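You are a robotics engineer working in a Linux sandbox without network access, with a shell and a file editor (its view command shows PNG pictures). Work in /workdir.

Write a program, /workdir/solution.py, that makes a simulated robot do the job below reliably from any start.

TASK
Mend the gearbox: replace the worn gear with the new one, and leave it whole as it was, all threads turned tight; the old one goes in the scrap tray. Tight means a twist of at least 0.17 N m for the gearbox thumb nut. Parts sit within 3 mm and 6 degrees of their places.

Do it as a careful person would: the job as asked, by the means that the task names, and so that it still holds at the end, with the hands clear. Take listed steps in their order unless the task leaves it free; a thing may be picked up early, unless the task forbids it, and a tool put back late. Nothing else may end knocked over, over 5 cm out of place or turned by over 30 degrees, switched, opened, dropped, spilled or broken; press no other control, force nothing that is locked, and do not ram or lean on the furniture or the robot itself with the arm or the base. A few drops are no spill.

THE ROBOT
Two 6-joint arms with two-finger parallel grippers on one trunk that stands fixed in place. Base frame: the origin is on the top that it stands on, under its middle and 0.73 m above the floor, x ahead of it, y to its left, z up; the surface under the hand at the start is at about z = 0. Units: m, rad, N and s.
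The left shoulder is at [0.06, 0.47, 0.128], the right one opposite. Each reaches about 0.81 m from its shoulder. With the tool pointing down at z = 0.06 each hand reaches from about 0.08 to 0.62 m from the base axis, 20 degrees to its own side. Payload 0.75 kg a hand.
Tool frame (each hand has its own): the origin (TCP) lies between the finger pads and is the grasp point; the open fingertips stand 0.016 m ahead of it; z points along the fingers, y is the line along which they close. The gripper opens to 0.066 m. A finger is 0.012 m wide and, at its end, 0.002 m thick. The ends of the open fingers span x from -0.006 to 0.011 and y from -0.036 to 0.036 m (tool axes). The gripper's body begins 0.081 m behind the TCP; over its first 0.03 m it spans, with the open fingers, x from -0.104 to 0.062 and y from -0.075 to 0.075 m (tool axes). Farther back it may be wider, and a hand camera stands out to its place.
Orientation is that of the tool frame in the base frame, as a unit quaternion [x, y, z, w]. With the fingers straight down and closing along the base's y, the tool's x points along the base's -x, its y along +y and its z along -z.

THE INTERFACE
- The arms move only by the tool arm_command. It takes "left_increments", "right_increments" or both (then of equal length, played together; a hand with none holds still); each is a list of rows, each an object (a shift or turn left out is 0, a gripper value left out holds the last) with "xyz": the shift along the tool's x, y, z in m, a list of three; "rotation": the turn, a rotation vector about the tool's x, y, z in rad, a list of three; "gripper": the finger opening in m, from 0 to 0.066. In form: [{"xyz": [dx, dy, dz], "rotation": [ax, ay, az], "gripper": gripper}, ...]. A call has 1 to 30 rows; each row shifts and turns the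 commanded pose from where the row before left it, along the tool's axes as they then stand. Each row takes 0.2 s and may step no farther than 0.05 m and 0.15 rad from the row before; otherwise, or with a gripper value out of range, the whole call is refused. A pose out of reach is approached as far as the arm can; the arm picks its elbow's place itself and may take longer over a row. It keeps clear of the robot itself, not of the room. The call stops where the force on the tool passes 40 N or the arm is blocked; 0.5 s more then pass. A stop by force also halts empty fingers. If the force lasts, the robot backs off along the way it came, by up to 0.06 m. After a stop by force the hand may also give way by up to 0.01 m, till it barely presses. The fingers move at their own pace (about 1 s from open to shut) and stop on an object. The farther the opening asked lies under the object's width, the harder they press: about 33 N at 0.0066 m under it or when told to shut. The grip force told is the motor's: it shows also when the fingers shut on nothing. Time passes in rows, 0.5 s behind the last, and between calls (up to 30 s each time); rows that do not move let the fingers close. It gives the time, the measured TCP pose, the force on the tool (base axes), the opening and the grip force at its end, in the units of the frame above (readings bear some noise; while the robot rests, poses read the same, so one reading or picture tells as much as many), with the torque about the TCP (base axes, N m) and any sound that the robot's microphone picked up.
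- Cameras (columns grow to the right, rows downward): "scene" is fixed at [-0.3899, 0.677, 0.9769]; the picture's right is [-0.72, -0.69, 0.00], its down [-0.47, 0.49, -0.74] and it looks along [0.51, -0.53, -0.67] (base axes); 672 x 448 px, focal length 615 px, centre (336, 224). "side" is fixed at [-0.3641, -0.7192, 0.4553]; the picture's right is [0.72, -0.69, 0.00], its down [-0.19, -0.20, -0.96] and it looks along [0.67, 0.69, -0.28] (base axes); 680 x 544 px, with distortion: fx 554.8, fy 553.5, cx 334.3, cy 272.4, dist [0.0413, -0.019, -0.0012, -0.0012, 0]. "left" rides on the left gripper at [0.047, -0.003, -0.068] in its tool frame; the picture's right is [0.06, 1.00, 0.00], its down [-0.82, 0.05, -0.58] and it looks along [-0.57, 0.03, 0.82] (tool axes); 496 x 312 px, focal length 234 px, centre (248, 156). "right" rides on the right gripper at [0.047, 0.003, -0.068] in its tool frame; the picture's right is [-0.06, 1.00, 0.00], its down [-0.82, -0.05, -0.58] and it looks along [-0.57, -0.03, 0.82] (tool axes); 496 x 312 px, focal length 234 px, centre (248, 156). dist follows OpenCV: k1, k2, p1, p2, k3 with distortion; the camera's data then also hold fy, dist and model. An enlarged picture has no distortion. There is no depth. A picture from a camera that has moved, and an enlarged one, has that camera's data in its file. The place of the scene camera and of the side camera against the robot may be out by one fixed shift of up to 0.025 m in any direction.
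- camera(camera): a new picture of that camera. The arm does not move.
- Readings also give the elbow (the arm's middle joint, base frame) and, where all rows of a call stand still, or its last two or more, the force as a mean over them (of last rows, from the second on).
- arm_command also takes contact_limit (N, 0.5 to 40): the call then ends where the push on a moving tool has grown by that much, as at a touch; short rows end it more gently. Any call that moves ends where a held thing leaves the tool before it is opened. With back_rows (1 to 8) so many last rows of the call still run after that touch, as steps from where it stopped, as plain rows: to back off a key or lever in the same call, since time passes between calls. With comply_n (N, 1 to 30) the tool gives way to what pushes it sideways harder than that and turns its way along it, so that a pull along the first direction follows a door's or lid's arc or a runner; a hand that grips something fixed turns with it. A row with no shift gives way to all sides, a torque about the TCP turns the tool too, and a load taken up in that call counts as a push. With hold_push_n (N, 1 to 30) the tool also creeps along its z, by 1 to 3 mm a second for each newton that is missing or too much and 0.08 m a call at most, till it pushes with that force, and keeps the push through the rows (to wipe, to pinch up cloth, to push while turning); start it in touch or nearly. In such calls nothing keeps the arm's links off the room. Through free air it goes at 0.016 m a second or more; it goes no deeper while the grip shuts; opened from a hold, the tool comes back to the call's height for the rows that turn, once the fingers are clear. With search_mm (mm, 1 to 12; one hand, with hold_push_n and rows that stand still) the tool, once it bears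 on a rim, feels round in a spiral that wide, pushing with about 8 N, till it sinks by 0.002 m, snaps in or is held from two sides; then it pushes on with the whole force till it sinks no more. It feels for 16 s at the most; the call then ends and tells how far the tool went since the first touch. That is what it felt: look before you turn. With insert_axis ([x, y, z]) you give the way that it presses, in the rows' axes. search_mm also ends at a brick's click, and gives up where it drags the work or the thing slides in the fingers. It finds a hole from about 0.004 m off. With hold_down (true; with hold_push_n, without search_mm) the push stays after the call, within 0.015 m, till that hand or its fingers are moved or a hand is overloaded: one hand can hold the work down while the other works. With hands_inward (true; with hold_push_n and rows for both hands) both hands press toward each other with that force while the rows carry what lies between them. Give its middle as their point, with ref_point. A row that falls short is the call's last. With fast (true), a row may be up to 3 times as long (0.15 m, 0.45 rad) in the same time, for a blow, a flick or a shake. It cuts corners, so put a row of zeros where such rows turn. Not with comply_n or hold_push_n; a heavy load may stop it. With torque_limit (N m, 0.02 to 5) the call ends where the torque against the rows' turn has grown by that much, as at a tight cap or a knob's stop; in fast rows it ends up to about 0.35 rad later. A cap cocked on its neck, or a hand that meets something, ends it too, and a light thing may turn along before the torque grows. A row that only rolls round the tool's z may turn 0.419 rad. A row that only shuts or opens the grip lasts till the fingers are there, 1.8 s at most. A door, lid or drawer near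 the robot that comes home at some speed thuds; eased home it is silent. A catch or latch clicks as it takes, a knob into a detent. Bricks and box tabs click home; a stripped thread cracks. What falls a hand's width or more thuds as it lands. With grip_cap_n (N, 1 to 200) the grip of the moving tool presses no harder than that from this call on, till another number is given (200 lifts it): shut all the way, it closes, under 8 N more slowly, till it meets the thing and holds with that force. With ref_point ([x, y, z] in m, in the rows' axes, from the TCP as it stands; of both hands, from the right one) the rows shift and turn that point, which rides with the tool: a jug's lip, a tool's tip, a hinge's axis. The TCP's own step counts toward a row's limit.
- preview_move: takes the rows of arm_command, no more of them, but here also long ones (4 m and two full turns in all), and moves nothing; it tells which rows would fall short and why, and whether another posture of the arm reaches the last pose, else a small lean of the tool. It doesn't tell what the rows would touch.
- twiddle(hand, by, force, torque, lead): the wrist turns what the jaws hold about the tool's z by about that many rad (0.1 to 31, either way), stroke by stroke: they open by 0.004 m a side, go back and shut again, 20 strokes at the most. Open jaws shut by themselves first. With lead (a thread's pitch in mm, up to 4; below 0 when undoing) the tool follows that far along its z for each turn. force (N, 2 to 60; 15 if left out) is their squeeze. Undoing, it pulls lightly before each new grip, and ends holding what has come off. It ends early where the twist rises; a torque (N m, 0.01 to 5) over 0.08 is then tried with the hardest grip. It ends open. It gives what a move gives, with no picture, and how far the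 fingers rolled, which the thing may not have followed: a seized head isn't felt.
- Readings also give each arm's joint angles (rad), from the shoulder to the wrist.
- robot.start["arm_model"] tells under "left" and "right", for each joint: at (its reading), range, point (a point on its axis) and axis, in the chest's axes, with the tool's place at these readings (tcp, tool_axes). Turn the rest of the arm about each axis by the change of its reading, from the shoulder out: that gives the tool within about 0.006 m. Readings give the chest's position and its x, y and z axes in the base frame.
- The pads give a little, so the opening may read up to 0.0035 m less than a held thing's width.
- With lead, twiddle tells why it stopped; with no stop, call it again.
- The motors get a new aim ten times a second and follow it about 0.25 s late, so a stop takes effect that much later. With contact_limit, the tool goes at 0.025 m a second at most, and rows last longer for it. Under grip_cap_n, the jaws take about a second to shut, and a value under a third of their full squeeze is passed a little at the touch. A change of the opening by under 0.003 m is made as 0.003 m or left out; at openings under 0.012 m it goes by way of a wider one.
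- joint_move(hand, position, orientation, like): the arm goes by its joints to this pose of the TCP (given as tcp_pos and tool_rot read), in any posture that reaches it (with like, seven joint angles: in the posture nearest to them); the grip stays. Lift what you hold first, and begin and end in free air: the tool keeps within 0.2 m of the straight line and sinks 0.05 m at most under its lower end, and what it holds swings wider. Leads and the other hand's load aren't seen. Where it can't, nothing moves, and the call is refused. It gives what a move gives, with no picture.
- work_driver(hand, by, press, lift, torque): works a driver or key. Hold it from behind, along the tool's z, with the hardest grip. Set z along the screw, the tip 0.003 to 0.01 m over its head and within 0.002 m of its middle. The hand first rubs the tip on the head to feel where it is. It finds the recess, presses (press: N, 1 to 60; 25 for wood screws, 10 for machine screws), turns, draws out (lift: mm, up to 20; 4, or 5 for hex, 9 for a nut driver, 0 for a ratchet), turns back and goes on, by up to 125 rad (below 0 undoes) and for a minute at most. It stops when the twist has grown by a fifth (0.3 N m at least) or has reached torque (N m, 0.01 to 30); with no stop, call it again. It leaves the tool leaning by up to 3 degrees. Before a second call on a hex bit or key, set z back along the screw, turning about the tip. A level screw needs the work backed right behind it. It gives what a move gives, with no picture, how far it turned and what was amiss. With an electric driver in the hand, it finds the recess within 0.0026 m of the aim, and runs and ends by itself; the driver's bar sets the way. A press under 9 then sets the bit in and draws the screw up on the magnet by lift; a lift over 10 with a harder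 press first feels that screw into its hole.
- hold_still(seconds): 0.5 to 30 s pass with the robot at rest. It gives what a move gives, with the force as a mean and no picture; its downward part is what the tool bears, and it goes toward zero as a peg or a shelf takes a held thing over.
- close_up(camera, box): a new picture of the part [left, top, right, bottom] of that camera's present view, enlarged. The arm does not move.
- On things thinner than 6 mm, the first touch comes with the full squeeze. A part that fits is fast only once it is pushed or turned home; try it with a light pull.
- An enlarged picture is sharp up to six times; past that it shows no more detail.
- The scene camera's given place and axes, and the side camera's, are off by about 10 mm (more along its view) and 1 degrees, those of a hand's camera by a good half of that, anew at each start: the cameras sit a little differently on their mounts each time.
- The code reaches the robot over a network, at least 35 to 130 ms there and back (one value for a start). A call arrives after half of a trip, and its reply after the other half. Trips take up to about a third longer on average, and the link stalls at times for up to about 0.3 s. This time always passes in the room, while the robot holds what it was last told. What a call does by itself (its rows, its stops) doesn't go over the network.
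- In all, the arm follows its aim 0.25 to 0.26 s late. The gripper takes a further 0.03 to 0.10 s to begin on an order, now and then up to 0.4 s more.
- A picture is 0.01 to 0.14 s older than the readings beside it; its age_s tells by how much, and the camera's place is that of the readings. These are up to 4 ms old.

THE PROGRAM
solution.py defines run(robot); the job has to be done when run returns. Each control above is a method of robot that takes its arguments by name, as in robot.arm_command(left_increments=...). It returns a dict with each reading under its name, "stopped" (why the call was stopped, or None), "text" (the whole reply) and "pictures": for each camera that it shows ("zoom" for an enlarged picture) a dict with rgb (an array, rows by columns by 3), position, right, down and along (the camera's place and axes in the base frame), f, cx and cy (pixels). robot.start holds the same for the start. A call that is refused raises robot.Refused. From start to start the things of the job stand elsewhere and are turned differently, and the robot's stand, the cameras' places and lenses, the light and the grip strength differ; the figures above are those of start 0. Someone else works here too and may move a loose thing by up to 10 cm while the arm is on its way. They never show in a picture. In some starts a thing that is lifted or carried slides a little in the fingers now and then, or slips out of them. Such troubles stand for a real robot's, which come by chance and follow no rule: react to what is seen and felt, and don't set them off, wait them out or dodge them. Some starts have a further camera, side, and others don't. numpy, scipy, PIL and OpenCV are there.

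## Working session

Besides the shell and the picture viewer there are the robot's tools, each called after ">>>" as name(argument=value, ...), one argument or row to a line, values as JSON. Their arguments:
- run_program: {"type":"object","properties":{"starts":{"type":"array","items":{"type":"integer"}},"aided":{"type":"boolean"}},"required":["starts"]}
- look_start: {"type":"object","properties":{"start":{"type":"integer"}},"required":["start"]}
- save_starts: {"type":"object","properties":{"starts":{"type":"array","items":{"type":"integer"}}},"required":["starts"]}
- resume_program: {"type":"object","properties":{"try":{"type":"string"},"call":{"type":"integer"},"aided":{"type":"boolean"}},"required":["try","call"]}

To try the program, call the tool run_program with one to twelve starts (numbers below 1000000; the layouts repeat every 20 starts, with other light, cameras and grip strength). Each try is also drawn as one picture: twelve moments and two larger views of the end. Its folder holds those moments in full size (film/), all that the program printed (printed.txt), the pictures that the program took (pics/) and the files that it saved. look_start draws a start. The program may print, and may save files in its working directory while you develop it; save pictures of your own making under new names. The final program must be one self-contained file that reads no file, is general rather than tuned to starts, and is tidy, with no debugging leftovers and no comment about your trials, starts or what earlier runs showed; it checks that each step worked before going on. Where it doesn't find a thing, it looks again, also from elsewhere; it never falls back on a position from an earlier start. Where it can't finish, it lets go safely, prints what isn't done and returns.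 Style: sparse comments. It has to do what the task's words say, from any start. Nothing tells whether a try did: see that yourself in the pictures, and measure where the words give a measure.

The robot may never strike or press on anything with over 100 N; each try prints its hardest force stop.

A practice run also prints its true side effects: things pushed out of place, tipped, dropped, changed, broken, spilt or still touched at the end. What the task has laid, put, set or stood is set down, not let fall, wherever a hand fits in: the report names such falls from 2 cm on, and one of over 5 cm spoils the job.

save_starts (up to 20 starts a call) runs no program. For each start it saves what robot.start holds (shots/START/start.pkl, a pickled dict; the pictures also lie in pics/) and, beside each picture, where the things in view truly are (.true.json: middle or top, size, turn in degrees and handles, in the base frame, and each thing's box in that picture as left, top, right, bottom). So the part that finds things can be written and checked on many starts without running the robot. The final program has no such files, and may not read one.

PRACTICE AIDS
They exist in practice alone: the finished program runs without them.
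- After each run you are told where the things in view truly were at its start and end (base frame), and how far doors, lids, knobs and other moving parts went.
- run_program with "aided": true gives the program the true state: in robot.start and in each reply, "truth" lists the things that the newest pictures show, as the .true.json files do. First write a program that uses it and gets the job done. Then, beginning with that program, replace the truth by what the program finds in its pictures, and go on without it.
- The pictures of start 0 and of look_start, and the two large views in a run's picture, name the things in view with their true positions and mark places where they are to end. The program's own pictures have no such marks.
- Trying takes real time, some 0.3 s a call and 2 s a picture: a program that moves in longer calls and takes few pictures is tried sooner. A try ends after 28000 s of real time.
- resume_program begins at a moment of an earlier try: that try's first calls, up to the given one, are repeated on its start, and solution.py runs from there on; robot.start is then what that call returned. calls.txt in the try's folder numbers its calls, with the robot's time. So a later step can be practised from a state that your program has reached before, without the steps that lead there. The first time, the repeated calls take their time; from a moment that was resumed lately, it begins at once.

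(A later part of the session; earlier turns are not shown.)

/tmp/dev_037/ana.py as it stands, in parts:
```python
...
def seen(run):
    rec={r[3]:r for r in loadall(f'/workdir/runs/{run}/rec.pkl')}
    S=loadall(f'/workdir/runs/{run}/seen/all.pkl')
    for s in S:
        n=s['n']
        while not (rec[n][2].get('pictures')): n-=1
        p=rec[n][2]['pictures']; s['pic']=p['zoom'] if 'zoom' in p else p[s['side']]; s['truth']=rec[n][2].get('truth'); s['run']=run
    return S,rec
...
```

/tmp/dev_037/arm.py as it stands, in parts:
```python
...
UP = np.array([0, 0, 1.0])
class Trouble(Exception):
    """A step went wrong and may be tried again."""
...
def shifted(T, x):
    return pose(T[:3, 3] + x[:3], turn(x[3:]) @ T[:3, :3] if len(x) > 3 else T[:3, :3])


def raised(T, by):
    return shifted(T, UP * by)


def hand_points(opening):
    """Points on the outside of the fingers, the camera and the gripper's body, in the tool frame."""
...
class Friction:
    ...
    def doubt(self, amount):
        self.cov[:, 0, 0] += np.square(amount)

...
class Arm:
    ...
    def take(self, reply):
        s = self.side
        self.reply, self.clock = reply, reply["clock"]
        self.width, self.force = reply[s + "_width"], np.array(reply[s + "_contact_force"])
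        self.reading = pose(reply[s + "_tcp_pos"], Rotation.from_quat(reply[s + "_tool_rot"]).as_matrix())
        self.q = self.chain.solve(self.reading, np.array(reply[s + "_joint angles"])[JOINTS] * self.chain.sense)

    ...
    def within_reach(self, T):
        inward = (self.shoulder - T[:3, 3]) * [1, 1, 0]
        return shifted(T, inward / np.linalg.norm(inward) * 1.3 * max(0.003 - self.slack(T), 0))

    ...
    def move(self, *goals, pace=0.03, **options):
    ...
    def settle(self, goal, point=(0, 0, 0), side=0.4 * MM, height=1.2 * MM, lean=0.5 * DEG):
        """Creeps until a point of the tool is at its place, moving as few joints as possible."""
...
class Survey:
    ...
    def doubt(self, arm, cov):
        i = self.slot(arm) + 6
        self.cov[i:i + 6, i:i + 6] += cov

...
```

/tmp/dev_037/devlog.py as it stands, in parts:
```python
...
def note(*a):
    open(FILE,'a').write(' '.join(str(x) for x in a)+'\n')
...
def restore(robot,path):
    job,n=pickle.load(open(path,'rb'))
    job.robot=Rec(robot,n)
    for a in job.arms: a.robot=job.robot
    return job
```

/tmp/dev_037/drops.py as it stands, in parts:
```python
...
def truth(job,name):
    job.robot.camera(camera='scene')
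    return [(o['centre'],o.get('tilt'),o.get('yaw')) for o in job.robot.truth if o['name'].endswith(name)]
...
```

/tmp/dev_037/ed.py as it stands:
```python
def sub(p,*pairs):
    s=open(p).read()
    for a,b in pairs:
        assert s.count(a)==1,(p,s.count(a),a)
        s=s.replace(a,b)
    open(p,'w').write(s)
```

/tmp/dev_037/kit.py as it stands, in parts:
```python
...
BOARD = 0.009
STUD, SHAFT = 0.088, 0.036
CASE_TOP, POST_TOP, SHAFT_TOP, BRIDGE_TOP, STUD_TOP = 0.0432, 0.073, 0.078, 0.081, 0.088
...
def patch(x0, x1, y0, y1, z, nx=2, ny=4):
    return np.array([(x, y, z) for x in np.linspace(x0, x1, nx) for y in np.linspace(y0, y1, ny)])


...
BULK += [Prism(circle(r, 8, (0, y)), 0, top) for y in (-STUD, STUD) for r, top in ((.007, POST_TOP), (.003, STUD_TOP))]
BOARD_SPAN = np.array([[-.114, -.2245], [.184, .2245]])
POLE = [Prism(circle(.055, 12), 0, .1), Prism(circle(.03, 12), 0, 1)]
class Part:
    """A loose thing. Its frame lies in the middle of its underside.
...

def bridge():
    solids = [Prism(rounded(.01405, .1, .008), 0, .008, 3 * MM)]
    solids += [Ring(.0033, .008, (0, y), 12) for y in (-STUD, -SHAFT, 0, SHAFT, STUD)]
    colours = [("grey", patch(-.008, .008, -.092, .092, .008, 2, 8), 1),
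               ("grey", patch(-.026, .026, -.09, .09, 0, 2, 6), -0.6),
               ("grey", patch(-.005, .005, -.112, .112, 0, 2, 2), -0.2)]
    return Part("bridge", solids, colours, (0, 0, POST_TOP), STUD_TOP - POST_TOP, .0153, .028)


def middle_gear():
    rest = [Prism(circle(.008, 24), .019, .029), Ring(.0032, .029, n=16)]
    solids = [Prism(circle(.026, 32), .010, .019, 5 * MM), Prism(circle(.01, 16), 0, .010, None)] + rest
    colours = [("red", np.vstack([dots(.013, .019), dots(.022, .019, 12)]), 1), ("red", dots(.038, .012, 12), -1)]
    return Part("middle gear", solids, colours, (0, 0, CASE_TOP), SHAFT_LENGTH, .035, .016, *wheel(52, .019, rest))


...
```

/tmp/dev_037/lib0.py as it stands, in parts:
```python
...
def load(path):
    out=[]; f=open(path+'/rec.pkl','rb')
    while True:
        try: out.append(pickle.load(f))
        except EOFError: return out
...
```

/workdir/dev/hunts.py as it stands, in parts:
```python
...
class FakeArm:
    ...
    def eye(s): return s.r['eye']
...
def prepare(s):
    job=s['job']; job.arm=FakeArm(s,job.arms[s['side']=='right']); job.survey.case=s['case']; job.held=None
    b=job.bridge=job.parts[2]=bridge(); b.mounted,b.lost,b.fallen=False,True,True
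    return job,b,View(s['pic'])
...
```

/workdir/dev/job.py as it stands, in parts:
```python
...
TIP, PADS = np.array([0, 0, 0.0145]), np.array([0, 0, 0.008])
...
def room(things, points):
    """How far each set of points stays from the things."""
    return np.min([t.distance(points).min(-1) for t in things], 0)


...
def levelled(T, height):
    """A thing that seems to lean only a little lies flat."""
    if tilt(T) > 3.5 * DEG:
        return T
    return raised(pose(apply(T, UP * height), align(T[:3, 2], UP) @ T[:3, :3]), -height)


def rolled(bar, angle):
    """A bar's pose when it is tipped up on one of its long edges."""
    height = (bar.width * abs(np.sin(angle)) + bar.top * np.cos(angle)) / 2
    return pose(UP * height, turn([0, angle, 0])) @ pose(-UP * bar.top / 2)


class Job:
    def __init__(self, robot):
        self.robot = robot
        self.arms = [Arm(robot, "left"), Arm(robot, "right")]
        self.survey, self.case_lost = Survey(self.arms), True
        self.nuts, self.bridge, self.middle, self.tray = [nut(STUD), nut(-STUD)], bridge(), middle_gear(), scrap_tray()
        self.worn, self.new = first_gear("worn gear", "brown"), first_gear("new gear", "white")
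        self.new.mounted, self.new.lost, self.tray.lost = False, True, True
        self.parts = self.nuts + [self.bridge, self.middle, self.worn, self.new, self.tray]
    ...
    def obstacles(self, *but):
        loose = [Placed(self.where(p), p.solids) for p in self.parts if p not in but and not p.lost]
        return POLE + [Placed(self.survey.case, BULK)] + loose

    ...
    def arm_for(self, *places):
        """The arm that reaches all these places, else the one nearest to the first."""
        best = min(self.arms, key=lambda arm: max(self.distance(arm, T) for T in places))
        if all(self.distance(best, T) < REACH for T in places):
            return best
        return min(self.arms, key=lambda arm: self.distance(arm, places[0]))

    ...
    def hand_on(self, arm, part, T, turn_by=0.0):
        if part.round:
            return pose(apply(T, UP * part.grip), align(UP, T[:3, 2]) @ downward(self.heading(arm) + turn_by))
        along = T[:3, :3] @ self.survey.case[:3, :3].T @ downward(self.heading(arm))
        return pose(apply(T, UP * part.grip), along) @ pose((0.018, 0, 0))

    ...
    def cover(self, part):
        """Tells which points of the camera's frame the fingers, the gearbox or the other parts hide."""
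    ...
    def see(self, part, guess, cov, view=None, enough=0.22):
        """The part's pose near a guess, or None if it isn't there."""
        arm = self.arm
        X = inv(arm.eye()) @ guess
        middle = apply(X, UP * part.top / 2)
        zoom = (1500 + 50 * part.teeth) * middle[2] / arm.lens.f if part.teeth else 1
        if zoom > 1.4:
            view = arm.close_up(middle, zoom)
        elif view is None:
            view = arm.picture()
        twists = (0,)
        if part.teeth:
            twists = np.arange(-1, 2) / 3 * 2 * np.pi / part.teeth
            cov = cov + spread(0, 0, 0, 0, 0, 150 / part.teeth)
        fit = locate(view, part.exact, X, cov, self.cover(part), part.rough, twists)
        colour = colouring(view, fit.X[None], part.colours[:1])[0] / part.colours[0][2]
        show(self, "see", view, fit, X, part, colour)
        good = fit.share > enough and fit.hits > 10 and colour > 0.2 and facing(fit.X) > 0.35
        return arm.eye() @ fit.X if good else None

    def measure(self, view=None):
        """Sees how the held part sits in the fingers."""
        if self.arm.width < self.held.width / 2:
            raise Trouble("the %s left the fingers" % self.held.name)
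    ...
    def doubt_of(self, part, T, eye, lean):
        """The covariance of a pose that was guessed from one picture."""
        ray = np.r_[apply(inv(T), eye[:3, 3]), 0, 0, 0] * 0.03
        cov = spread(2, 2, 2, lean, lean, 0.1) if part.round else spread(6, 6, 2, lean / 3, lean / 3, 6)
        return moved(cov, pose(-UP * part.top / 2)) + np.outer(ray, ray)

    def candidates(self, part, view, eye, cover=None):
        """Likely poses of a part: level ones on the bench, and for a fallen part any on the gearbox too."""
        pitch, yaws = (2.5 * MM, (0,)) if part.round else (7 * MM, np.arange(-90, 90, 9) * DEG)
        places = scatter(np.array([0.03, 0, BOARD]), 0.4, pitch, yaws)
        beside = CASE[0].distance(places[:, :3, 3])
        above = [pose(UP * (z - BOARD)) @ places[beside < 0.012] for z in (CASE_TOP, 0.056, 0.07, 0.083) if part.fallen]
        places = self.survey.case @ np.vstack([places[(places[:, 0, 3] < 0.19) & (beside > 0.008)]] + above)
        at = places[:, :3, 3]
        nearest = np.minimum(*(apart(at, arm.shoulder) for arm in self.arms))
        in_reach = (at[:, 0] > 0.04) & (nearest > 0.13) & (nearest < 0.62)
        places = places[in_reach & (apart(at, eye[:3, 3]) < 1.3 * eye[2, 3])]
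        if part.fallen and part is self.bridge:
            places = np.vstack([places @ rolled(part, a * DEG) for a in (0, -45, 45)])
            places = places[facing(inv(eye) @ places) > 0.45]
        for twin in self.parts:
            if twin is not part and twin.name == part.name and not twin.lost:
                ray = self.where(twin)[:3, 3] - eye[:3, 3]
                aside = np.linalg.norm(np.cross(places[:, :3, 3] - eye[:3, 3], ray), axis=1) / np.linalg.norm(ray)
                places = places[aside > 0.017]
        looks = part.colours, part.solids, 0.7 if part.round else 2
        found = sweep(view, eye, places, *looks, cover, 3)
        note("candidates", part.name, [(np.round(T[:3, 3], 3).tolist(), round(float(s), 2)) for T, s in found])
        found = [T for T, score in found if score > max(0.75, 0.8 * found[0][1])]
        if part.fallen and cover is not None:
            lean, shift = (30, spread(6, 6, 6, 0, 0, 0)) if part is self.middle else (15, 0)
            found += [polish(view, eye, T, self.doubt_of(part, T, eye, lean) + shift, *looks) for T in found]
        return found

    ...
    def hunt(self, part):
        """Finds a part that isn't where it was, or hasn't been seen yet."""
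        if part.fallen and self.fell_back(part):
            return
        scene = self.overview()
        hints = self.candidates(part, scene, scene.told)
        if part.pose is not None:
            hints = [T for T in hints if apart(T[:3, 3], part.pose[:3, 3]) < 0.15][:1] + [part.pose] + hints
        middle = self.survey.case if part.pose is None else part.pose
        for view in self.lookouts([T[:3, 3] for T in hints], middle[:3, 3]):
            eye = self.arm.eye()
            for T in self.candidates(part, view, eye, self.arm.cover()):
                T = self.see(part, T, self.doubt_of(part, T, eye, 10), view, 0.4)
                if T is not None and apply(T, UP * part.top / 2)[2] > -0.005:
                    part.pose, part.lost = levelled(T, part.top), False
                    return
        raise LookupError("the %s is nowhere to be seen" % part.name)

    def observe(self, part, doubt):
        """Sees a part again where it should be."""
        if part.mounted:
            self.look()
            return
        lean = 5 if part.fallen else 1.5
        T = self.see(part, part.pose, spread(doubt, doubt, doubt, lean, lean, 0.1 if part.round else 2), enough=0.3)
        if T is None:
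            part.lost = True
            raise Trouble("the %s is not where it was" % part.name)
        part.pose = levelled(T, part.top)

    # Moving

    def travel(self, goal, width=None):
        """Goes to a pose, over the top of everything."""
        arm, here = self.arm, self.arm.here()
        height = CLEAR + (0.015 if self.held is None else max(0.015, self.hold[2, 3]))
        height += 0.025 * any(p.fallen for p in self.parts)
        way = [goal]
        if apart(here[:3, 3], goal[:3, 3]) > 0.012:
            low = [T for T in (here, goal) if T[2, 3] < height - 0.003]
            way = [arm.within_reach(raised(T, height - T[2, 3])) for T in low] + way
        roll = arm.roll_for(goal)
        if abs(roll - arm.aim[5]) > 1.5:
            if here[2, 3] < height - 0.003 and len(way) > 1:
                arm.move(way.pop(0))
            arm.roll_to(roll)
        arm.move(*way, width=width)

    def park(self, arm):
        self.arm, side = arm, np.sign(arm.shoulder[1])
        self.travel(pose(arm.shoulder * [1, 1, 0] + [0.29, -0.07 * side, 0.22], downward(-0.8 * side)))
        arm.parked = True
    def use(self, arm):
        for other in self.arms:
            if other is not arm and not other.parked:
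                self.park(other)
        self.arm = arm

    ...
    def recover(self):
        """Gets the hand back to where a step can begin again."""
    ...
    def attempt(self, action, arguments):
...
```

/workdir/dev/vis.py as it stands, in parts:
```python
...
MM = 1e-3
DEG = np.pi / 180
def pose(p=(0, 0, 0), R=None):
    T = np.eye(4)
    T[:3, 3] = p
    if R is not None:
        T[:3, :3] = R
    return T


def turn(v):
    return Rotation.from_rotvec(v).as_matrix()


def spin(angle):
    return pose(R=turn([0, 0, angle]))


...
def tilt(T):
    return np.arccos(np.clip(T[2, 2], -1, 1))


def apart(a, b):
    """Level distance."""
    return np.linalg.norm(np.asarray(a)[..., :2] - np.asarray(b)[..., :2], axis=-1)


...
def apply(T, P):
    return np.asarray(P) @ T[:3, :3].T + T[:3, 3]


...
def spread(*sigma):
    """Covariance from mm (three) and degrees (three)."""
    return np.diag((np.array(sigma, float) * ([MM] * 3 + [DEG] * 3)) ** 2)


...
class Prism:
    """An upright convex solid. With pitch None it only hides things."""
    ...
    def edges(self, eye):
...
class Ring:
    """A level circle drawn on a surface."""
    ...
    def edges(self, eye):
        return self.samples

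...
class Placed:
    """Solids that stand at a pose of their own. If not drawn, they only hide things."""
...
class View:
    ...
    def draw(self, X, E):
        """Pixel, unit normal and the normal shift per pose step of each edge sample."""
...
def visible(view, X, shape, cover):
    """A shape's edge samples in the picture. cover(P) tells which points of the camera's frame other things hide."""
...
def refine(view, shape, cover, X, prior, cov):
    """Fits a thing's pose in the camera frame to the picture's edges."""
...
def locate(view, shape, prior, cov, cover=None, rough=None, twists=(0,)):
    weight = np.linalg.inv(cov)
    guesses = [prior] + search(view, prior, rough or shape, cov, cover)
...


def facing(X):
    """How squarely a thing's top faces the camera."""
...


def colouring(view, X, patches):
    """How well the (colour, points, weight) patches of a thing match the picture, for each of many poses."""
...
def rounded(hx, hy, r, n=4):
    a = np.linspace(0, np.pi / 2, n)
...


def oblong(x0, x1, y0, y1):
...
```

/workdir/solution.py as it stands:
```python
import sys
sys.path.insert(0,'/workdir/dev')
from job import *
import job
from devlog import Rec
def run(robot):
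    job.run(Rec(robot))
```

```bash
cd /workdir; python3 - <<'E'
import sys; sys.path.insert(0,'dev')
from ed import sub
sub('dev/kit.py',
('''def bridge():
    solids = [Prism(rounded(.01405, .1, .008), 0, .008, 3 * MM)]
    solids += [Ring(.0033, .008, (0, y), 12) for y in (-STUD, -SHAFT, 0, SHAFT, STUD)]
    colours = [("grey", patch(-.008, .008, -.092, .092, .008, 2, 8), 1),
               ("grey", patch(-.026, .026, -.09, .09, 0, 2, 6), -0.6),
               ("grey", patch(-.005, .005, -.112, .112, 0, 2, 2), -0.2)]
    return Part("bridge", solids, colours, (0, 0, POST_TOP), STUD_TOP - POST_TOP, .0153, .028)
''','''def bar_colours(half, top):
    return [("grey", patch(-0.57 * half, 0.57 * half, -.092, .092, top, 2, 8), 1),
            ("grey", patch(-.026, .026, -.09, .09, 0, 2, 6), -0.6),
            ("grey", patch(-.005, .005, -.112, .112, top - .008, 2, 2), -0.2)]


def rolled(angle):
    """The bridge's pose when it is tipped up on one of its long edges."""
    return pose((0, 0, .014 * abs(np.sin(angle)) + .004 * np.cos(angle)), turn([0, angle, 0])) @ pose((0, 0, -.004))


def bridge():
    solids = [Prism(rounded(.01405, .1, .008), 0, .008, 3 * MM)] + HOLES
    part = Part("bridge", solids, bar_colours(.014, .008), (0, 0, POST_TOP), STUD_TOP - POST_TOP, .0153, .028)
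    part.holes = HOLES
    return part


def bridge_on_edge():
    solids = [Prism(oblong(-.004, .004, -.097, .097), 0, .028, 3 * MM)]
    solids_and_holes = solids + [Placed(rolled(a * DEG), HOLES) for a in (-90, 90)]
    part = Part("bridge on edge", solids, bar_colours(.004, .028), exact=solids_and_holes)
    part.holes = solids_and_holes[1:]
    return part
'''),
("BOARD_SPAN =","HOLES = [Ring(.0033, .008, (0, y), 12) for y in (-STUD, -SHAFT, 0, SHAFT, STUD)]\nBOARD_SPAN ="))
s=open('dev/job.py').read()
a=s.index('def rolled(bar'); b=s.index('class Job:')
s=s[:a]+s[b:]
s=s.replace('rolled(part, a * DEG)','rolled(a * DEG)')
open('dev/job.py','w').write(s)
E
cat > dev/edge_eval.py <<'E'
import sys; sys.path.insert(0,'/workdir/dev')
from hunts import *
D=pickle.load(open('/tmp/hunts.pkl','rb'))
part_i,parts=int(sys.argv[1]),int(sys.argv[2]); sel=sys.argv[3:]
S,rec=seen('037_start238') if sel else ([],0)
for s in S:
    if s['kind']=='look' and s['n'] in(240,259): s['job']=D[160]['job']; s['true']=D[160]['true']; D.append(s)
for i,s in enumerate(D):
    if i%parts!=part_i or (sel and not any(x in s['run'] for x in sel)): continue
    job,b,view=prepare(s); eye=s['eye']; t=time.time(); fits=[]; e=bridge_on_edge(); e.lost=True
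    JM.show=lambda j,k,v,fit,X,p,c:fits.append((fit,c))
    C=job.candidates(e,view,eye,job.arm.cover()); t1=time.time()-t
    for T in C: job.see(e,T,job.doubt_of(e,T,eye,10),view,.4)
    for T0,(f,c) in zip(C,fits):
        T=eye@f.X; E=visible(view,f.X,e.exact,job.cover(e)); E=E[(E[:,2]>.005)&(E[:,2]<.02)&(abs(E[:,1])<.095)]; h=0
        if len(E):
            uv,n,J=view.draw(f.X,E); Dd,W=view.candidates(uv,n,2); h=(W*np.exp(-.5*(Dd/.7)**2)).max(1).sum()
        if sel or f.share>.38: print(i,s['run'],s['n'],'t %.1f'%t1,'share %.2f (%d) holes %.0f/%d col %.2f all %.2f facing %.2f tilt %3.0f'%(f.share,f.hits,h,len(E),c,colouring(view,f.X[None],e.colours)[0],facing(f.X),tilt(T)/DEG),np.round(apply(T,UP*.014),3),s['true']['centre'],s['true']['tilt'],flush=True)
E
export OMP_NUM_THREADS=1 OPENBLAS_NUM_THREADS=1; timeout 200 python3 dev/edge_eval.py 0 1 238; grep "on edge" /tmp/hunts.log | tail -9
```

```text
160 037_start238 243 t 0.7 share 0.58 (169) holes 10/60 col 1.00 all 0.78 facing 0.85 tilt   2 [ 0.324 -0.151  0.027] [0.329, -0.152, 0.023] 90
160 037_start238 243 t 0.7 share 0.31 (91) holes 1/60 col 1.00 all 0.44 facing 0.66 tilt  11 [ 0.402 -0.017  0.032] [0.329, -0.152, 0.023] 90
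160 037_start238 243 t 0.7 share 0.31 (89) holes 1/60 col 1.00 all 0.43 facing 0.68 tilt  10 [ 0.401 -0.033  0.034] [0.329, -0.152, 0.023] 90
161 037_start238 246 t 0.4 share 0.32 (93) holes 6/60 col 0.29 all -0.16 facing 0.83 tilt  21 [0.288 0.173 0.022] [0.329, -0.152, 0.023] 90
161 037_start238 246 t 0.4 share 0.19 (55) holes 6/60 col 0.20 all -0.26 facing 0.78 tilt   4 [0.26  0.167 0.004] [0.329, -0.152, 0.023] 90
161 037_start238 246 t 0.4 share 0.31 (89) holes 4/60 col 0.36 all -0.11 facing 0.84 tilt  20 [0.296 0.172 0.02 ] [0.329, -0.152, 0.023] 90
162 037_start238 263 t 0.4 share 0.27 (72) holes 0/60 col 0.70 all 0.17 facing 0.88 tilt   6 [0.239 0.194 0.039] [0.329, -0.152, 0.023] 90
162 037_start238 263 t 0.4 share 0.50 (146) holes 30/60 col 0.67 all 0.22 facing 0.86 tilt  28 [0.284 0.177 0.023] [0.329, -0.152, 0.023] 90
162 037_start238 263 t 0.4 share 0.29 (79) holes 0/60 col 0.73 all 0.23 facing 0.87 tilt   7 [0.257 0.197 0.044] [0.329, -0.152, 0.023] 90
163 037_start238 277 t 0.4 share 0.30 (87) holes 8/60 col 0.31 all -0.14 facing 0.83 tilt  20 [0.293 0.171 0.017] [0.329, -0.152, 0.023] 90
163 037_start238 277 t 0.4 share 0.22 (63) holes 11/60 col 0.05 all -0.36 facing 0.82 tilt  12 [0.259 0.171 0.023] [0.329, -0.152, 0.023] 90
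163 037_start238 277 t 0.4 share 0.29 (76) holes 0/60 col 0.68 all 0.15 facing 0.88 tilt   5 [0.236 0.196 0.044] [0.329, -0.152, 0.023] 90
164 037_start238 291 t 0.6 share 0.32 (93) holes 5/60 col 0.25 all -0.20 facing 0.84 tilt  20 [0.285 0.173 0.02 ] [0.329, -0.152, 0.023] 90
164 037_start238 291 t 0.6 share 0.54 (149) holes 35/60 col 0.61 all 0.11 facing 0.95 tilt  29 [0.24  0.179 0.026] [0.329, -0.152, 0.023] 90
164 037_start238 291 t 0.6 share 0.24 (65) holes 0/60 col 0.71 all 0.18 facing 0.92 tilt   8 [0.207 0.188 0.033] [0.329, -0.152, 0.023] 90
165 037_start238 305 t 0.4 share 0.51 (148) holes 28/60 col 0.66 all 0.21 facing 0.86 tilt  28 [0.283 0.177 0.023] [0.329, -0.152, 0.023] 90
165 037_start238 305 t 0.4 share 0.29 (77) holes 0/60 col 0.69 all 0.16 facing 0.88 tilt   6 [0.235 0.195 0.041] [0.329, -0.152, 0.023] 90
165 037_start238 305 t 0.4 share 0.28 (81) holes 0/60 col 0.70 all 0.20 facing 0.87 tilt   6 [0.254 0.198 0.047] [0.329, -0.152, 0.023] 90
166 037_start238 307 t 0.4 share 0.17 (42) holes 0/54 col 0.78 all 0.21 facing 0.79 tilt   5 [0.29  0.184 0.024] [0.329, -0.152, 0.023] 90
166 037_start238 307 t 0.4 share 0.15 (42) holes 2/60 col 0.57 all 0.00 facing 0.78 tilt   2 [0.311 0.182 0.022] [0.329, -0.152, 0.023] 90
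166 037_start238 307 t 0.4 share 0.34 (98) holes 1/60 col 1.00 all 0.47 facing 0.67 tilt  13 [0.41  0.061 0.021] [0.329, -0.152, 0.023] 90
167 037_start238 240 t 0.3 share 0.05 (1) holes 0/6 col 0.88 all 0.47 facing 0.87 tilt   0 [ 0.271 -0.027  0.023] [0.329, -0.152, 0.023] 90
167 037_start238 240 t 0.3 share 0.02 (1) holes 0/36 col 1.00 all 0.47 facing 0.74 tilt   0 [ 0.361 -0.012  0.023] [0.329, -0.152, 0.023] 90
168 037_start238 259 t 0.3 share 0.25 (63) holes 5/60 col 0.60 all 0.38 facing 0.30 tilt  20 [0.244 0.164 0.009] [0.329, -0.152, 0.023] 90
168 037_start238 259 t 0.3 share 0.23 (54) holes 2/47 col 0.56 all 0.29 facing 0.30 tilt  20 [0.226 0.147 0.02 ] [0.329, -0.152, 0.023] 90
168 037_start238 259 t 0.3 share 0.28 (55) holes 3/48 col 0.60 all 0.38 facing 0.31 tilt  20 [0.281 0.157 0.012] [0.329, -0.152, 0.023] 90
candidates bridge on edge [([0.327, -0.146, 0.009], 1.36), ([0.404, -0.005, 0.009], 1.29), ([0.404, -0.026, 0.009], 1.26)]
candidates bridge on edge [([0.277, 0.183, 0.009], 1.2), ([0.256, 0.183, 0.009], 1.08), ([0.298, 0.184, 0.009], 1.07)]
candidates bridge on edge [([0.241, 0.191, 0.009], 1.11), ([0.284, 0.184, 0.009], 1.1), ([0.262, 0.191, 0.009], 1.09)]
candidates bridge on edge [([0.283, 0.184, 0.009], 1.15), ([0.262, 0.184, 0.009], 1.08), ([0.241, 0.191, 0.009], 1.06)]
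candidates bridge on edge [([0.276, 0.184, 0.009], 1.14), ([0.241, 0.191, 0.009], 1.08), ([0.206, 0.191, 0.009], 1.04)]
candidates bridge on edge [([0.283, 0.184, 0.009], 1.14), ([0.241, 0.191, 0.009], 1.1), ([0.262, 0.191, 0.009], 1.06)]
candidates bridge on edge [([0.29, 0.184, 0.009], 1.24), ([0.311, 0.184, 0.009], 1.18), ([0.396, 0.066, 0.009], 1.15)]
candidates bridge on edge [([0.271, -0.027, 0.009], 0.84), ([0.362, -0.012, 0.009], 0.82), ([0.117, -0.027, 0.009], 0.75)]
candidates bridge on edge [([0.242, 0.149, 0.009], 1.02), ([0.221, 0.148, 0.009], 0.93), ([0.284, 0.142, 0.009], 0.87)]
```

```bash
cd /workdir; export OMP_NUM_THREADS=1 OPENBLAS_NUM_THREADS=1; (timeout 400 python3 dev/edge_eval.py 0 2 > /tmp/e0.txt & timeout 400 python3 dev/edge_eval.py 1 2 > /tmp/e1.txt; wait); cat /tmp/e0.txt /tmp/e1.txt | sort -n | wc -l;  cat /tmp/e0.txt /tmp/e1.txt | sort -k7 -r | head -40
```

```text
140
0 029_start175 193 t 0.5 share 0.77 (223) holes 0/0 col 0.89 all 0.28 facing 0.93 tilt  13 [ 0.207 -0.115  0.009] [0.235, -0.015, 0.013] 0
10 035_start205 322 t 0.4 share 0.72 (142) holes 45/48 col 1.00 all 0.54 facing 0.89 tilt  18 [ 0.063 -0.024  0.02 ] [0.317, -0.016, 0.013] 0
3 031_start189 233 t 0.4 share 0.72 (118) holes 29/36 col 0.95 all 0.54 facing 0.72 tilt   8 [ 0.112 -0.068  0.026] [0.368, -0.065, 0.013] 0
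8 035_start205 308 t 0.4 share 0.71 (146) holes 45/48 col 1.00 all 0.53 facing 0.89 tilt  18 [ 0.063 -0.046  0.021] [0.317, -0.016, 0.013] 0
7 035_start205 302 t 0.4 share 0.71 (145) holes 45/48 col 1.00 all 0.53 facing 0.90 tilt  19 [ 0.062 -0.05   0.018] [0.317, -0.016, 0.013] 0
9 035_start205 314 t 0.4 share 0.71 (135) holes 34/36 col 0.86 all 0.44 facing 0.91 tilt  18 [ 0.062 -0.085  0.017] [0.317, -0.016, 0.013] 0
7 035_start205 302 t 0.4 share 0.71 (128) holes 34/36 col 0.87 all 0.46 facing 0.92 tilt  19 [ 0.062 -0.074  0.018] [0.317, -0.016, 0.013] 0
8 035_start205 308 t 0.4 share 0.71 (126) holes 33/36 col 0.87 all 0.46 facing 0.93 tilt  18 [ 0.063 -0.075  0.021] [0.317, -0.016, 0.013] 0
76 035_start211 386 t 0.5 share 0.68 (191) holes 55/60 col 1.00 all 0.70 facing 0.82 tilt   7 [ 0.16  -0.201  0.022] [0.417, -0.135, 0.013] 0
127 035_start214 185 t 0.4 share 0.68 (127) holes 42/45 col 1.00 all 0.54 facing 0.89 tilt   6 [ 0.32  -0.109  0.024] [0.328, -0.113, 0.013] 0
156 037_start237 240 t 0.5 share 0.67 (99) holes 17/47 col 0.74 all 0.51 facing 0.91 tilt  11 [ 0.204 -0.167 -0.018] [0.434, -0.14, 0.013] 0
3 031_start189 233 t 0.4 share 0.67 (125) holes 37/48 col 0.94 all 0.53 facing 0.70 tilt   8 [ 0.113 -0.05   0.029] [0.368, -0.065, 0.013] 0
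11 035_start205 328 t 0.4 share 0.66 (153) holes 0/0 col 0.83 all 0.46 facing 0.89 tilt  18 [ 0.053 -0.187 -0.01 ] [0.317, -0.016, 0.013] 0
80 035_start211 396 t 0.5 share 0.66 (138) holes 40/48 col 0.74 all 0.49 facing 0.97 tilt   3 [ 0.159 -0.098  0.019] [0.417, -0.135, 0.013] 0
75 035_start211 382 t 0.5 share 0.65 (189) holes 55/60 col 1.00 all 0.68 facing 0.78 tilt   8 [ 0.158 -0.179  0.014] [0.417, -0.135, 0.013] 0
18 035_start206 266 t 0.4 share 0.65 (189) holes 54/60 col 0.31 all -0.07 facing 0.93 tilt  13 [0.217 0.051 0.026] [0.424, -0.146, 0.013] 0
80 035_start211 396 t 0.5 share 0.65 (150) holes 41/48 col 0.86 all 0.56 facing 0.96 tilt   3 [ 0.159 -0.077  0.019] [0.417, -0.135, 0.013] 0
86 035_start211 414 t 0.4 share 0.65 (133) holes 42/48 col 1.00 all 0.61 facing 0.67 tilt  22 [ 0.407 -0.179  0.022] [0.417, -0.135, 0.013] 0
89 035_start212 202 t 0.4 share 0.64 (77) holes 22/26 col 1.00 all 0.65 facing 0.88 tilt  12 [ 0.16  -0.026  0.02 ] [0.415, -0.054, 0.013] 0
86 035_start211 414 t 0.4 share 0.64 (104) holes 32/36 col 1.00 all 0.55 facing 0.69 tilt  22 [ 0.408 -0.208  0.02 ] [0.417, -0.135, 0.013] 0
75 035_start211 382 t 0.5 share 0.63 (183) holes 53/60 col 1.00 all 0.58 facing 0.74 tilt   8 [ 0.158 -0.148  0.012] [0.417, -0.135, 0.013] 0
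1 029_start175 198 t 0.5 share 0.63 (176) holes 25/40 col 0.82 all 0.28 facing 0.97 tilt  15 [ 0.209 -0.113  0.002] [0.235, -0.015, 0.013] 0
50 035_start209 488 t 0.3 share 0.63 (152) holes 29/48 col 0.73 all 0.24 facing 1.00 tilt  24 [0.273 0.17  0.015] [0.369, -0.064, 0.013] 0
91 035_start212 320 t 0.4 share 0.63 (136) holes 35/44 col 0.82 all 0.42 facing 0.68 tilt   1 [0.157 0.051 0.016] [0.415, -0.054, 0.013] 0
3 031_start189 233 t 0.4 share 0.63 (131) holes 34/48 col 0.92 all 0.50 facing 0.68 tilt   8 [ 0.113 -0.032  0.031] [0.368, -0.065, 0.013] 0
9 035_start205 314 t 0.4 share 0.63 (104) holes 39/44 col 0.99 all 0.39 facing 0.88 tilt  18 [ 0.058 -0.041  0.005] [0.317, -0.016, 0.013] 0
31 035_start208 169 t 0.4 share 0.60 (79) holes 28/36 col 1.00 all 0.61 facing 0.90 tilt  11 [ 0.112 -0.114  0.019] [0.365, -0.065, 0.013] 0
146 035_start216 543 t 0.4 share 0.60 (173) holes 48/60 col 1.00 all 0.60 facing 0.63 tilt  21 [ 0.271 -0.068  0.021] [0.28, -0.093, 0.013] 0
157 037_start237 247 t 0.5 share 0.60 (173) holes 40/60 col 0.87 all 0.38 facing 0.61 tilt  12 [ 0.207 -0.151  0.021] [0.434, -0.14, 0.013] 0
158 037_start237 270 t 0.5 share 0.60 (157) holes 37/60 col 0.71 all 0.38 facing 0.94 tilt   8 [ 0.198 -0.125  0.027] [0.434, -0.14, 0.013] 0
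21 035_start206 434 t 0.5 share 0.59 (171) holes 30/60 col 0.93 all 0.45 facing 0.87 tilt   8 [ 0.204 -0.184  0.015] [0.426, -0.146, 0.013] 0
0 029_start175 193 t 0.5 share 0.59 (165) holes 0/0 col 0.84 all 0.34 facing 0.97 tilt  14 [ 0.208 -0.135  0.005] [0.235, -0.015, 0.013] 0
50 035_start209 488 t 0.3 share 0.59 (163) holes 30/60 col 0.84 all 0.28 facing 0.99 tilt  24 [0.296 0.169 0.012] [0.369, -0.064, 0.013] 0
56 035_start210 206 t 0.4 share 0.59 (118) holes 10/60 col 0.12 all -0.23 facing 0.73 tilt   4 [0.283 0.04  0.029] [0.465, 0.125, 0.013] 0
56 035_start210 206 t 0.4 share 0.59 (106) holes 11/48 col 0.25 all -0.22 facing 0.69 tilt   5 [0.284 0.012 0.027] [0.465, 0.125, 0.013] 0
93 035_start212 411 t 0.4 share 0.58 (90) holes 0/0 col 0.84 all 0.44 facing 0.87 tilt   3 [0.158 0.018 0.005] [0.415, -0.054, 0.013] 0
160 037_start238 243 t 0.5 share 0.58 (169) holes 10/60 col 1.00 all 0.78 facing 0.85 tilt   2 [ 0.324 -0.151  0.027] [0.329, -0.152, 0.023] 90
74 035_start211 323 t 0.5 share 0.58 (109) holes 0/0 col 0.99 all 0.53 facing 0.91 tilt   4 [ 0.159 -0.16   0.002] [0.417, -0.135, 0.013] 0
91 035_start212 320 t 0.4 share 0.57 (88) holes 0/0 col 0.85 all 0.45 facing 0.72 tilt   2 [0.157 0.03  0.016] [0.415, -0.054, 0.013] 0
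157 037_start237 247 t 0.5 share 0.57 (166) holes 31/60 col 0.96 all 0.45 facing 0.60 tilt  12 [ 0.207 -0.167  0.023] [0.434, -0.14, 0.013] 0
```

```bash
cd /workdir; python3 - <<'E'
import sys; sys.path.insert(0,'dev')
s=open('dev/kit.py').read()
a=s.index('def bar_colours'); b=s.index('def middle_gear')
s=s[:a]+'''def bridge():
    solids = [Prism(rounded(.01405, .1, .008), 0, .008, 3 * MM)] + HOLES
    colours = [("grey", patch(-.008, .008, -.092, .092, .008, 2, 8), 1),
               ("grey", patch(-.026, .026, -.09, .09, 0, 2, 6), -0.6),
               ("grey", patch(-.005, .005, -.112, .112, 0, 2, 2), -0.2)]
    return Part("bridge", solids, colours, (0, 0, POST_TOP), STUD_TOP - POST_TOP, .0153, .028)


def rolled(angle):
    """The bridge's pose when it is tipped up on one of its long edges."""
    return pose((0, 0, .014 * abs(np.sin(angle)) + .004 * np.cos(angle)), turn([0, angle, 0])) @ pose((0, 0, -.004))


def bridge_on_edge():
    solids = [Prism(oblong(-.004, .004, -.096, .096), 0, .028, 3 * MM, foot=False)]
    colours = [("grey", patch(-.002, .002, -.088, .088, .028, 2, 8), 1),
               ("grey", patch(-.03, .03, -.09, .09, 0, 2, 6), -1.2),
               ("grey", patch(-.002, .002, -.112, .112, .028, 2, 2), -0.3)]
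    return Part("upright bridge", solids, colours)


'''+s[b:]
open('dev/kit.py','w').write(s)
s=open('dev/edge_eval.py').read()
s=s.replace("job.doubt_of(e,T,eye,10)","job.doubt_of(e,T,eye,4)")
open('dev/edge_eval.py','w').write(s)
E
export OMP_NUM_THREADS=1 OPENBLAS_NUM_THREADS=1;  timeout 200 python3 dev/edge_eval.py 0 1 238;  grep "upright" /tmp/hunts.log | tail -9; (timeout 400 python3 dev/edge_eval.py 0 2 > /tmp/e0.txt & timeout 400 python3 dev/edge_eval.py 1 2 > /tmp/e1.txt; wait); cat /tmp/e0.txt /tmp/e1.txt | sort -n | wc -l;  cat /tmp/e0.txt /tmp/e1.txt | sort -k7 -r | head -30
```

```text
160 037_start238 243 t 0.7 share 0.81 (123) holes 0/0 col 1.00 all 0.55 facing 0.85 tilt   0 [ 0.325 -0.152  0.027] [0.329, -0.152, 0.023] 90
160 037_start238 243 t 0.7 share 0.81 (123) holes 0/0 col 1.00 all 0.55 facing 0.85 tilt   0 [ 0.324 -0.152  0.028] [0.329, -0.152, 0.023] 90
161 037_start238 246 t 0.4 share 0.35 (55) holes 0/0 col 0.64 all -0.22 facing 0.80 tilt   2 [0.27  0.187 0.029] [0.329, -0.152, 0.023] 90
161 037_start238 246 t 0.4 share 0.42 (68) holes 0/0 col 0.70 all -0.23 facing 0.83 tilt   2 [0.246 0.199 0.048] [0.329, -0.152, 0.023] 90
162 037_start238 263 t 0.4 share 0.46 (70) holes 0/0 col 0.65 all -0.27 facing 0.85 tilt   2 [0.236 0.198 0.045] [0.329, -0.152, 0.023] 90
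163 037_start238 277 t 0.4 share 0.37 (59) holes 0/0 col 0.51 all -0.34 facing 0.79 tilt   2 [ 0.288  0.169 -0.   ] [0.329, -0.152, 0.023] 90
163 037_start238 277 t 0.4 share 0.48 (69) holes 0/0 col 0.68 all -0.23 facing 0.86 tilt   1 [0.234 0.197 0.045] [0.329, -0.152, 0.023] 90
164 037_start238 291 t 0.4 share 0.42 (67) holes 0/0 col 0.70 all -0.17 facing 0.83 tilt   2 [0.259 0.194 0.04 ] [0.329, -0.152, 0.023] 90
164 037_start238 291 t 0.4 share 0.48 (68) holes 0/0 col 0.66 all -0.26 facing 0.85 tilt   1 [0.236 0.196 0.043] [0.329, -0.152, 0.023] 90
165 037_start238 305 t 0.4 share 0.42 (68) holes 0/0 col 0.76 all -0.07 facing 0.81 tilt   2 [0.272 0.196 0.043] [0.329, -0.152, 0.023] 90
165 037_start238 305 t 0.4 share 0.43 (69) holes 0/0 col 0.65 all -0.24 facing 0.85 tilt   2 [0.24  0.196 0.042] [0.329, -0.152, 0.023] 90
166 037_start238 307 t 0.4 share 0.45 (60) holes 0/0 col 0.74 all -0.21 facing 0.83 tilt   1 [0.283 0.195 0.043] [0.329, -0.152, 0.023] 90
166 037_start238 307 t 0.4 share 0.37 (58) holes 0/0 col 0.74 all -0.36 facing 0.81 tilt   1 [0.302 0.196 0.043] [0.329, -0.152, 0.023] 90
166 037_start238 307 t 0.4 share 0.42 (57) holes 0/0 col 0.69 all -0.28 facing 0.86 tilt   2 [0.258 0.193 0.04 ] [0.329, -0.152, 0.023] 90
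candidates upright bridge [([0.327, -0.153, 0.009], 1.18), ([0.327, -0.132, 0.009], 0.98), ([0.404, -0.005, 0.009], 0.88)]
candidates upright bridge [([0.277, 0.183, 0.009], 0.86), ([0.256, 0.183, 0.009], 0.77), ([0.298, 0.184, 0.009], 0.74)]
candidates upright bridge [([0.248, 0.191, 0.009], 0.76), ([0.277, 0.184, 0.009], 0.74), ([0.206, 0.19, 0.009], 0.7)]
candidates upright bridge [([0.276, 0.184, 0.009], 0.84), ([0.241, 0.184, 0.009], 0.76), ([0.297, 0.184, 0.009], 0.74)]
candidates upright bridge [([0.276, 0.184, 0.009], 0.83), ([0.241, 0.184, 0.009], 0.76), ([0.206, 0.191, 0.009], 0.69)]
candidates upright bridge [([0.276, 0.184, 0.009], 0.8), ([0.255, 0.184, 0.009], 0.76), ([0.234, 0.191, 0.009], 0.69)]
candidates upright bridge [([0.29, 0.184, 0.009], 0.89), ([0.311, 0.184, 0.009], 0.82), ([0.269, 0.184, 0.009], 0.81)]
candidates upright bridge [([0.271, -0.027, 0.009], 0.62), ([0.313, -0.041, 0.009], 0.6), ([0.222, 0.092, 0.009], 0.54)]
candidates upright bridge [([0.235, 0.149, 0.009], 0.74), ([0.214, 0.148, 0.009], 0.63), ([0.271, -0.026, 0.009], 0.61)]
133
160 037_start238 243 t 0.6 share 0.81 (123) holes 0/0 col 1.00 all 0.55 facing 0.85 tilt   0 [ 0.325 -0.152  0.027] [0.329, -0.152, 0.023] 90
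160 037_start238 243 t 0.6 share 0.81 (123) holes 0/0 col 1.00 all 0.55 facing 0.85 tilt   0 [ 0.324 -0.152  0.028] [0.329, -0.152, 0.023] 90
82 035_start211 405 t 0.3 share 0.71 (97) holes 0/0 col 0.71 all -0.39 facing 0.68 tilt   1 [0.344 0.123 0.017] [0.417, -0.135, 0.013] 0
82 035_start211 405 t 0.3 share 0.70 (101) holes 0/0 col 0.65 all -0.39 facing 0.69 tilt   1 [0.323 0.12  0.017] [0.417, -0.135, 0.013] 0
1 029_start175 198 t 0.5 share 0.65 (88) holes 0/0 col 0.87 all -0.08 facing 0.93 tilt   0 [ 0.206 -0.125  0.002] [0.235, -0.015, 0.013] 0
1 029_start175 198 t 0.5 share 0.65 (77) holes 0/0 col 0.76 all -0.15 facing 0.95 tilt   1 [ 0.207 -0.152  0.   ] [0.235, -0.015, 0.013] 0
67 035_start210 331 t 0.6 share 0.64 (103) holes 0/0 col 0.98 all -0.06 facing 0.60 tilt   1 [0.424 0.141 0.022] [0.465, 0.125, 0.013] 0
82 035_start211 405 t 0.3 share 0.64 (103) holes 0/0 col 0.62 all -0.39 facing 0.71 tilt   1 [0.301 0.119 0.019] [0.417, -0.135, 0.013] 0
0 029_start175 193 t 0.5 share 0.63 (87) holes 0/0 col 0.92 all -0.00 facing 0.93 tilt   0 [ 0.205 -0.14   0.004] [0.235, -0.015, 0.013] 0
50 035_start209 488 t 0.3 share 0.63 (76) holes 0/0 col 0.77 all 0.08 facing 0.92 tilt   0 [0.264 0.182 0.027] [0.369, -0.064, 0.013] 0
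0 029_start175 193 t 0.5 share 0.63 (75) holes 0/0 col 0.78 all -0.03 facing 0.95 tilt   0 [ 0.206 -0.169  0.003] [0.235, -0.015, 0.013] 0
61 035_start210 314 t 0.4 share 0.63 (73) holes 0/0 col 0.81 all 0.01 facing 0.96 tilt   0 [ 0.2   -0.103  0.019] [0.465, 0.125, 0.013] 0
67 035_start210 331 t 0.6 share 0.63 (102) holes 0/0 col 0.93 all -0.19 facing 0.62 tilt   0 [0.426 0.162 0.02 ] [0.465, 0.125, 0.013] 0
50 035_start209 488 t 0.3 share 0.62 (84) holes 0/0 col 0.80 all 0.08 facing 0.92 tilt   0 [0.282 0.181 0.025] [0.369, -0.064, 0.013] 0
75 035_start211 382 t 0.5 share 0.60 (96) holes 0/0 col 0.47 all -0.15 facing 0.64 tilt   1 [ 0.395 -0.146  0.009] [0.417, -0.135, 0.013] 0
76 035_start211 386 t 0.5 share 0.59 (94) holes 0/0 col 0.52 all -0.10 facing 0.64 tilt   1 [ 0.394 -0.148  0.011] [0.417, -0.135, 0.013] 0
99 035_start212 425 t 0.4 share 0.58 (93) holes 0/0 col 0.29 all -0.21 facing 0.58 tilt   1 [ 0.388 -0.089  0.017] [0.415, -0.054, 0.013] 0
95 035_start212 415 t 0.4 share 0.57 (86) holes 0/0 col 0.07 all -0.54 facing 0.90 tilt   0 [ 0.39  -0.056  0.023] [0.415, -0.054, 0.013] 0
65 035_start210 325 t 0.5 share 0.57 (68) holes 0/0 col 0.20 all -0.38 facing 0.97 tilt   1 [0.32  0.255 0.012] [0.465, 0.125, 0.013] 0
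95 035_start212 415 t 0.4 share 0.56 (84) holes 0/0 col 0.08 all -0.45 facing 0.91 tilt   0 [ 0.391 -0.073  0.021] [0.415, -0.054, 0.013] 0
78 035_start211 390 t 0.5 share 0.56 (70) holes 0/0 col 0.77 all 0.13 facing 0.96 tilt   1 [ 0.162 -0.238 -0.016] [0.417, -0.135, 0.013] 0
140 035_start216 261 t 0.4 share 0.56 (69) holes 0/0 col 0.52 all -0.17 facing 0.90 tilt   1 [ 0.251 -0.102  0.029] [0.278, -0.093, 0.013] 0
122 035_start214 172 t 0.4 share 0.55 (84) holes 0/0 col 0.67 all -0.26 facing 0.76 tilt   1 [0.245 0.128 0.013] [0.328, -0.113, 0.013] 0
18 035_start206 266 t 0.5 share 0.55 (47) holes 0/0 col 0.81 all 0.45 facing 0.69 tilt   1 [ 0.283 -0.082  0.017] [0.424, -0.146, 0.013] 0
93 035_start212 411 t 0.4 share 0.54 (86) holes 0/0 col 0.92 all 0.19 facing 0.92 tilt   1 [ 0.158 -0.033  0.001] [0.415, -0.054, 0.013] 0
95 035_start212 415 t 0.4 share 0.54 (81) holes 0/0 col 0.08 all -0.45 facing 0.91 tilt   0 [ 0.39  -0.076  0.023] [0.415, -0.054, 0.013] 0
78 035_start211 390 t 0.5 share 0.54 (80) holes 0/0 col 0.89 all 0.24 facing 0.94 tilt   1 [ 0.162 -0.213 -0.016] [0.417, -0.135, 0.013] 0
156 037_start237 240 t 0.8 share 0.54 (54) holes 0/0 col 0.69 all 0.25 facing 0.92 tilt   1 [ 0.207 -0.179 -0.019] [0.434, -0.14, 0.013] 0
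153 037_start229 244 t 0.5 share 0.53 (85) holes 0/0 col 0.52 all -0.14 facing 0.63 tilt   1 [ 0.351 -0.081  0.008] [0.369, -0.072, 0.013] 180
65 035_start210 325 t 0.5 share 0.53 (84) holes 0/0 col 0.95 all -0.29 facing 0.71 tilt   2 [0.451 0.134 0.002] [0.465, 0.125, 0.013] 0
```

```bash
cd /workdir; python3 - <<'E'
import sys; sys.path.insert(0,'dev')
from ed import sub
sub('dev/job.py',
("""        fit = locate(view, part.exact, X, cov, self.cover(part), part.rough, twists)
""","""        slides = (0, -SHAFT, SHAFT) if part is self.bridge and (part.lost or part.fallen) else (0,)
        fits = [locate(view, part.exact, X @ pose((0, y, 0)), cov, self.cover(part), part.rough, twists) for y in slides]
        fit = max(fits, key=lambda f: f.hits)
"""),
("""        good = fit.share > enough and fit.hits > 10 and colour > 0.2 and facing(fit.X) > 0.35
""","""        good = fit.share > enough and fit.hits > 10 and colour > 0.2 and facing(fit.X) > 0.35
        if good and part is self.bridge and part.lost:
            holes = refine(view, HOLES, self.cover(part), fit.X, fit.X, fit.cov / 100)
            note("HOLES", round(holes.hits), holes.count)
            good = holes.share > 0.3 and holes.hits > 12
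"""),
("""                    part.pose, part.lost = levelled(T, part.top), False
                    return
        raise LookupError("the %s is nowhere to be seen" % part.name)
""","""                    part.pose, part.lost = levelled(T, part.top), False
                    return
            if part is self.bridge and part.fallen and self.tip_over(view):
                raise Trouble("the bridge stood on its edge")
        raise LookupError("the %s is nowhere to be seen" % part.name)

    def tip_over(self, view):
        \"\"\"Lays the bridge flat with a stroke of the shut fingers, if the picture shows it standing on its edge.\"\"\"
        edge, eye = bridge_on_edge(), self.arm.eye()
        found = [self.see(edge, T, self.doubt_of(edge, T, eye, 4), view, 0.55)
                 for T in self.candidates(edge, view, eye, self.arm.cover())[:1]]
        if not found or found[0] is None or apart(found[0][:3, 3], self.bridge.pose[:3, 3]) > 0.15:
            return False
        T = found[0]
        self.use(self.arm_for(T))
        self.travel(self.arm.within_reach(raised(self.hand_on(self.arm, edge, T), 0.045)), 0.066)
        T = self.see(edge, T, spread(3, 5, 3, 1, 1, 1.5), enough=0.5)
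        if T is None:
            return False
        T = pose(np.r_[T[:2, 3], BOARD]) @ spin(np.arctan2(T[1, 0], T[0, 0]))
        things, hand = self.obstacles(), self.hand_on(self.arm, edge, T)

        def ease(across):
            way = np.sign(across)
            landing = apply(T, patch(-way * 0.004, -way * 0.032, -0.1, 0.1, 0.008, 3, 20))
            fingers = apply(shifted(hand, across * T[:3, 0]), hand_points(0))
            return min(room(things, landing), room(things, fingers) - 2 * MM, 2 * MM) + 0.1 * abs(across)

        across = max(np.array([14, -14, 9, -9, 3, -3]) * MM, key=ease)
        start, end = (shifted(hand, by * T[:3, 0]) for by in (across, -np.sign(across) * 0.014))
        note("TIP OVER", np.round(T[:3, 3], 3), across, ease(across))
        self.arm.move(raised(start, 0.02), width=0)
        self.arm.settle(raised(start, 0.015), TIP, side=1 * MM, height=1.5 * MM, lean=1.5 * DEG)
        self.arm.move(start, end, raised(end, 0.03), pace=0.005, free=False)
        self.bridge.pose = T
        return True
"""))
sub('dev/kit.py',('Part("upright bridge", solids, colours)','Part("upright bridge", solids, colours, grip=.0365)'))
E
cat > dev/resume_edge.py <<'E'
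import sys,traceback; sys.path.insert(0,'/workdir/dev')
from drops import *
def run(robot):
    job=restore(robot,'/workdir/runs/037_start238/cp_8.pkl')
    job.robot.n=236
    print(robot.start['clock'],robot.start['right_width'],robot.start['right_tcp_pos'])
E
sed -n 228,242p runs/037_start238/calls.txt | cut -c1-200; grep -n "went\|STOP" runs/037_start238/log.txt | sed -n '/40[0-9]\./p' | cut -c1-220 | head
```

```text
228 394.1 s arm_command
229 394.2 s camera
230 395.8 s arm_command
231 397.0 s arm_command
232 398.2 s arm_command
233 399.2 s arm_command
234 400.6 s arm_command
235 402.9 s arm_command
236 403.7 s arm_command
237 404.9 s arm_command
238 406.3 s arm_command
239 408.7 s arm_command
240 408.8 s camera
241 411.2 s camera
242 415.5 s arm_command
223:    went 324.4 12 [ 498.1   61.7  406.7  -12.1 -491.   235.6] short [-1.2  2.9  4.2  9.1  1.1  2.1] rest [  3.8  -7.4  -0.9 -10.8  -1.   -9.8] play [ 2.  17.1  8.7  2.   5.7  2. ]
236:    went 337.8 18 [ 464.9  524.8 -935.2   -0.3  402.4 -472.6] short [-8.  -4.6 -3.4  9.1 -1.2 11.1] rest [  2.3  -2.2  -0.1  -3.9   1.5 -10.6] play [ 2.  17.2  8.8  2.2  5.2  2.3]
313:    went 400.6 4 [ -0.  -10.2  -6.9  -0.3  17.1  -0.5] short [-0.6 -7.2  2.7  2.2 -1.6 -0.6] rest [ 0.1 -5.5  0.5 -1.  -1.3 -3.2] play [ 1.5 17.7 10.   2.   5.2  1.9]
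314:    STOP 402.9 stopped in row 6 (right hand): the held thing left the tool; the commanded pose is now the measured one
316:    went 406.3 4 [ -0.   -6.1 -18.    0.1  24.1  -0.4] short [-0.5 -2.9 -0.4 -0.2 -0.6  1.2] rest [0. 0. 0. 0. 0. 0.] play [ 1.5 17.7 10.   2.   5.2  1.9]
317:    went 408.7 9 [ 248.7   30.     4.4    7.3  -53.4 -244.6] short [-1.4 -2.6 -2.5  3.9 -0.1 -0.4] rest [0. 0. 0. 0. 0. 0.] play [ 1.5 17.7 10.   2.   5.2  1.9]
381:    went 500.5 18 [-961.8 -408.6  265.6   20.7  172.8  183.6] short [  6.6  -0.2   3.5 -18.6  -4.1 -10.1] rest [ 1.9 -3.  -7.5  1.8  4.9 -0.9] play [ 1.5 17.5 10.1  2.   5.1  1.9]
```

```bash
cd /workdir; cat > dev/resume_edge.py <<'E'
import sys,traceback; sys.path.insert(0,'/workdir/dev')
from drops import *
def begin(robot):
    job=restore(robot,'/workdir/runs/037_start238/cp_8.pkl'); job.robot.n=235
    a=job.arm=job.arms[1]; a.take(robot.start); a.aim=a.q.copy(); a.friction.rest[:]=0; a.friction.doubt(.004+PLAY); a.parked=False
    b=job.bridge; b.lost=b.fallen=True; b.pose=raised(b.pose,.1); job.recover()
    return job
def run(robot):
    job=begin(robot)
    try: job.attempt(job.fit,(job.bridge,))
    except Exception: print(traceback.format_exc())
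    print(truth(job,'bridge'))
E
printf "import sys\nsys.path.insert(0,'/workdir/dev')\nfrom resume_edge import run\n" > solution.py
```

```text
(no output)
```

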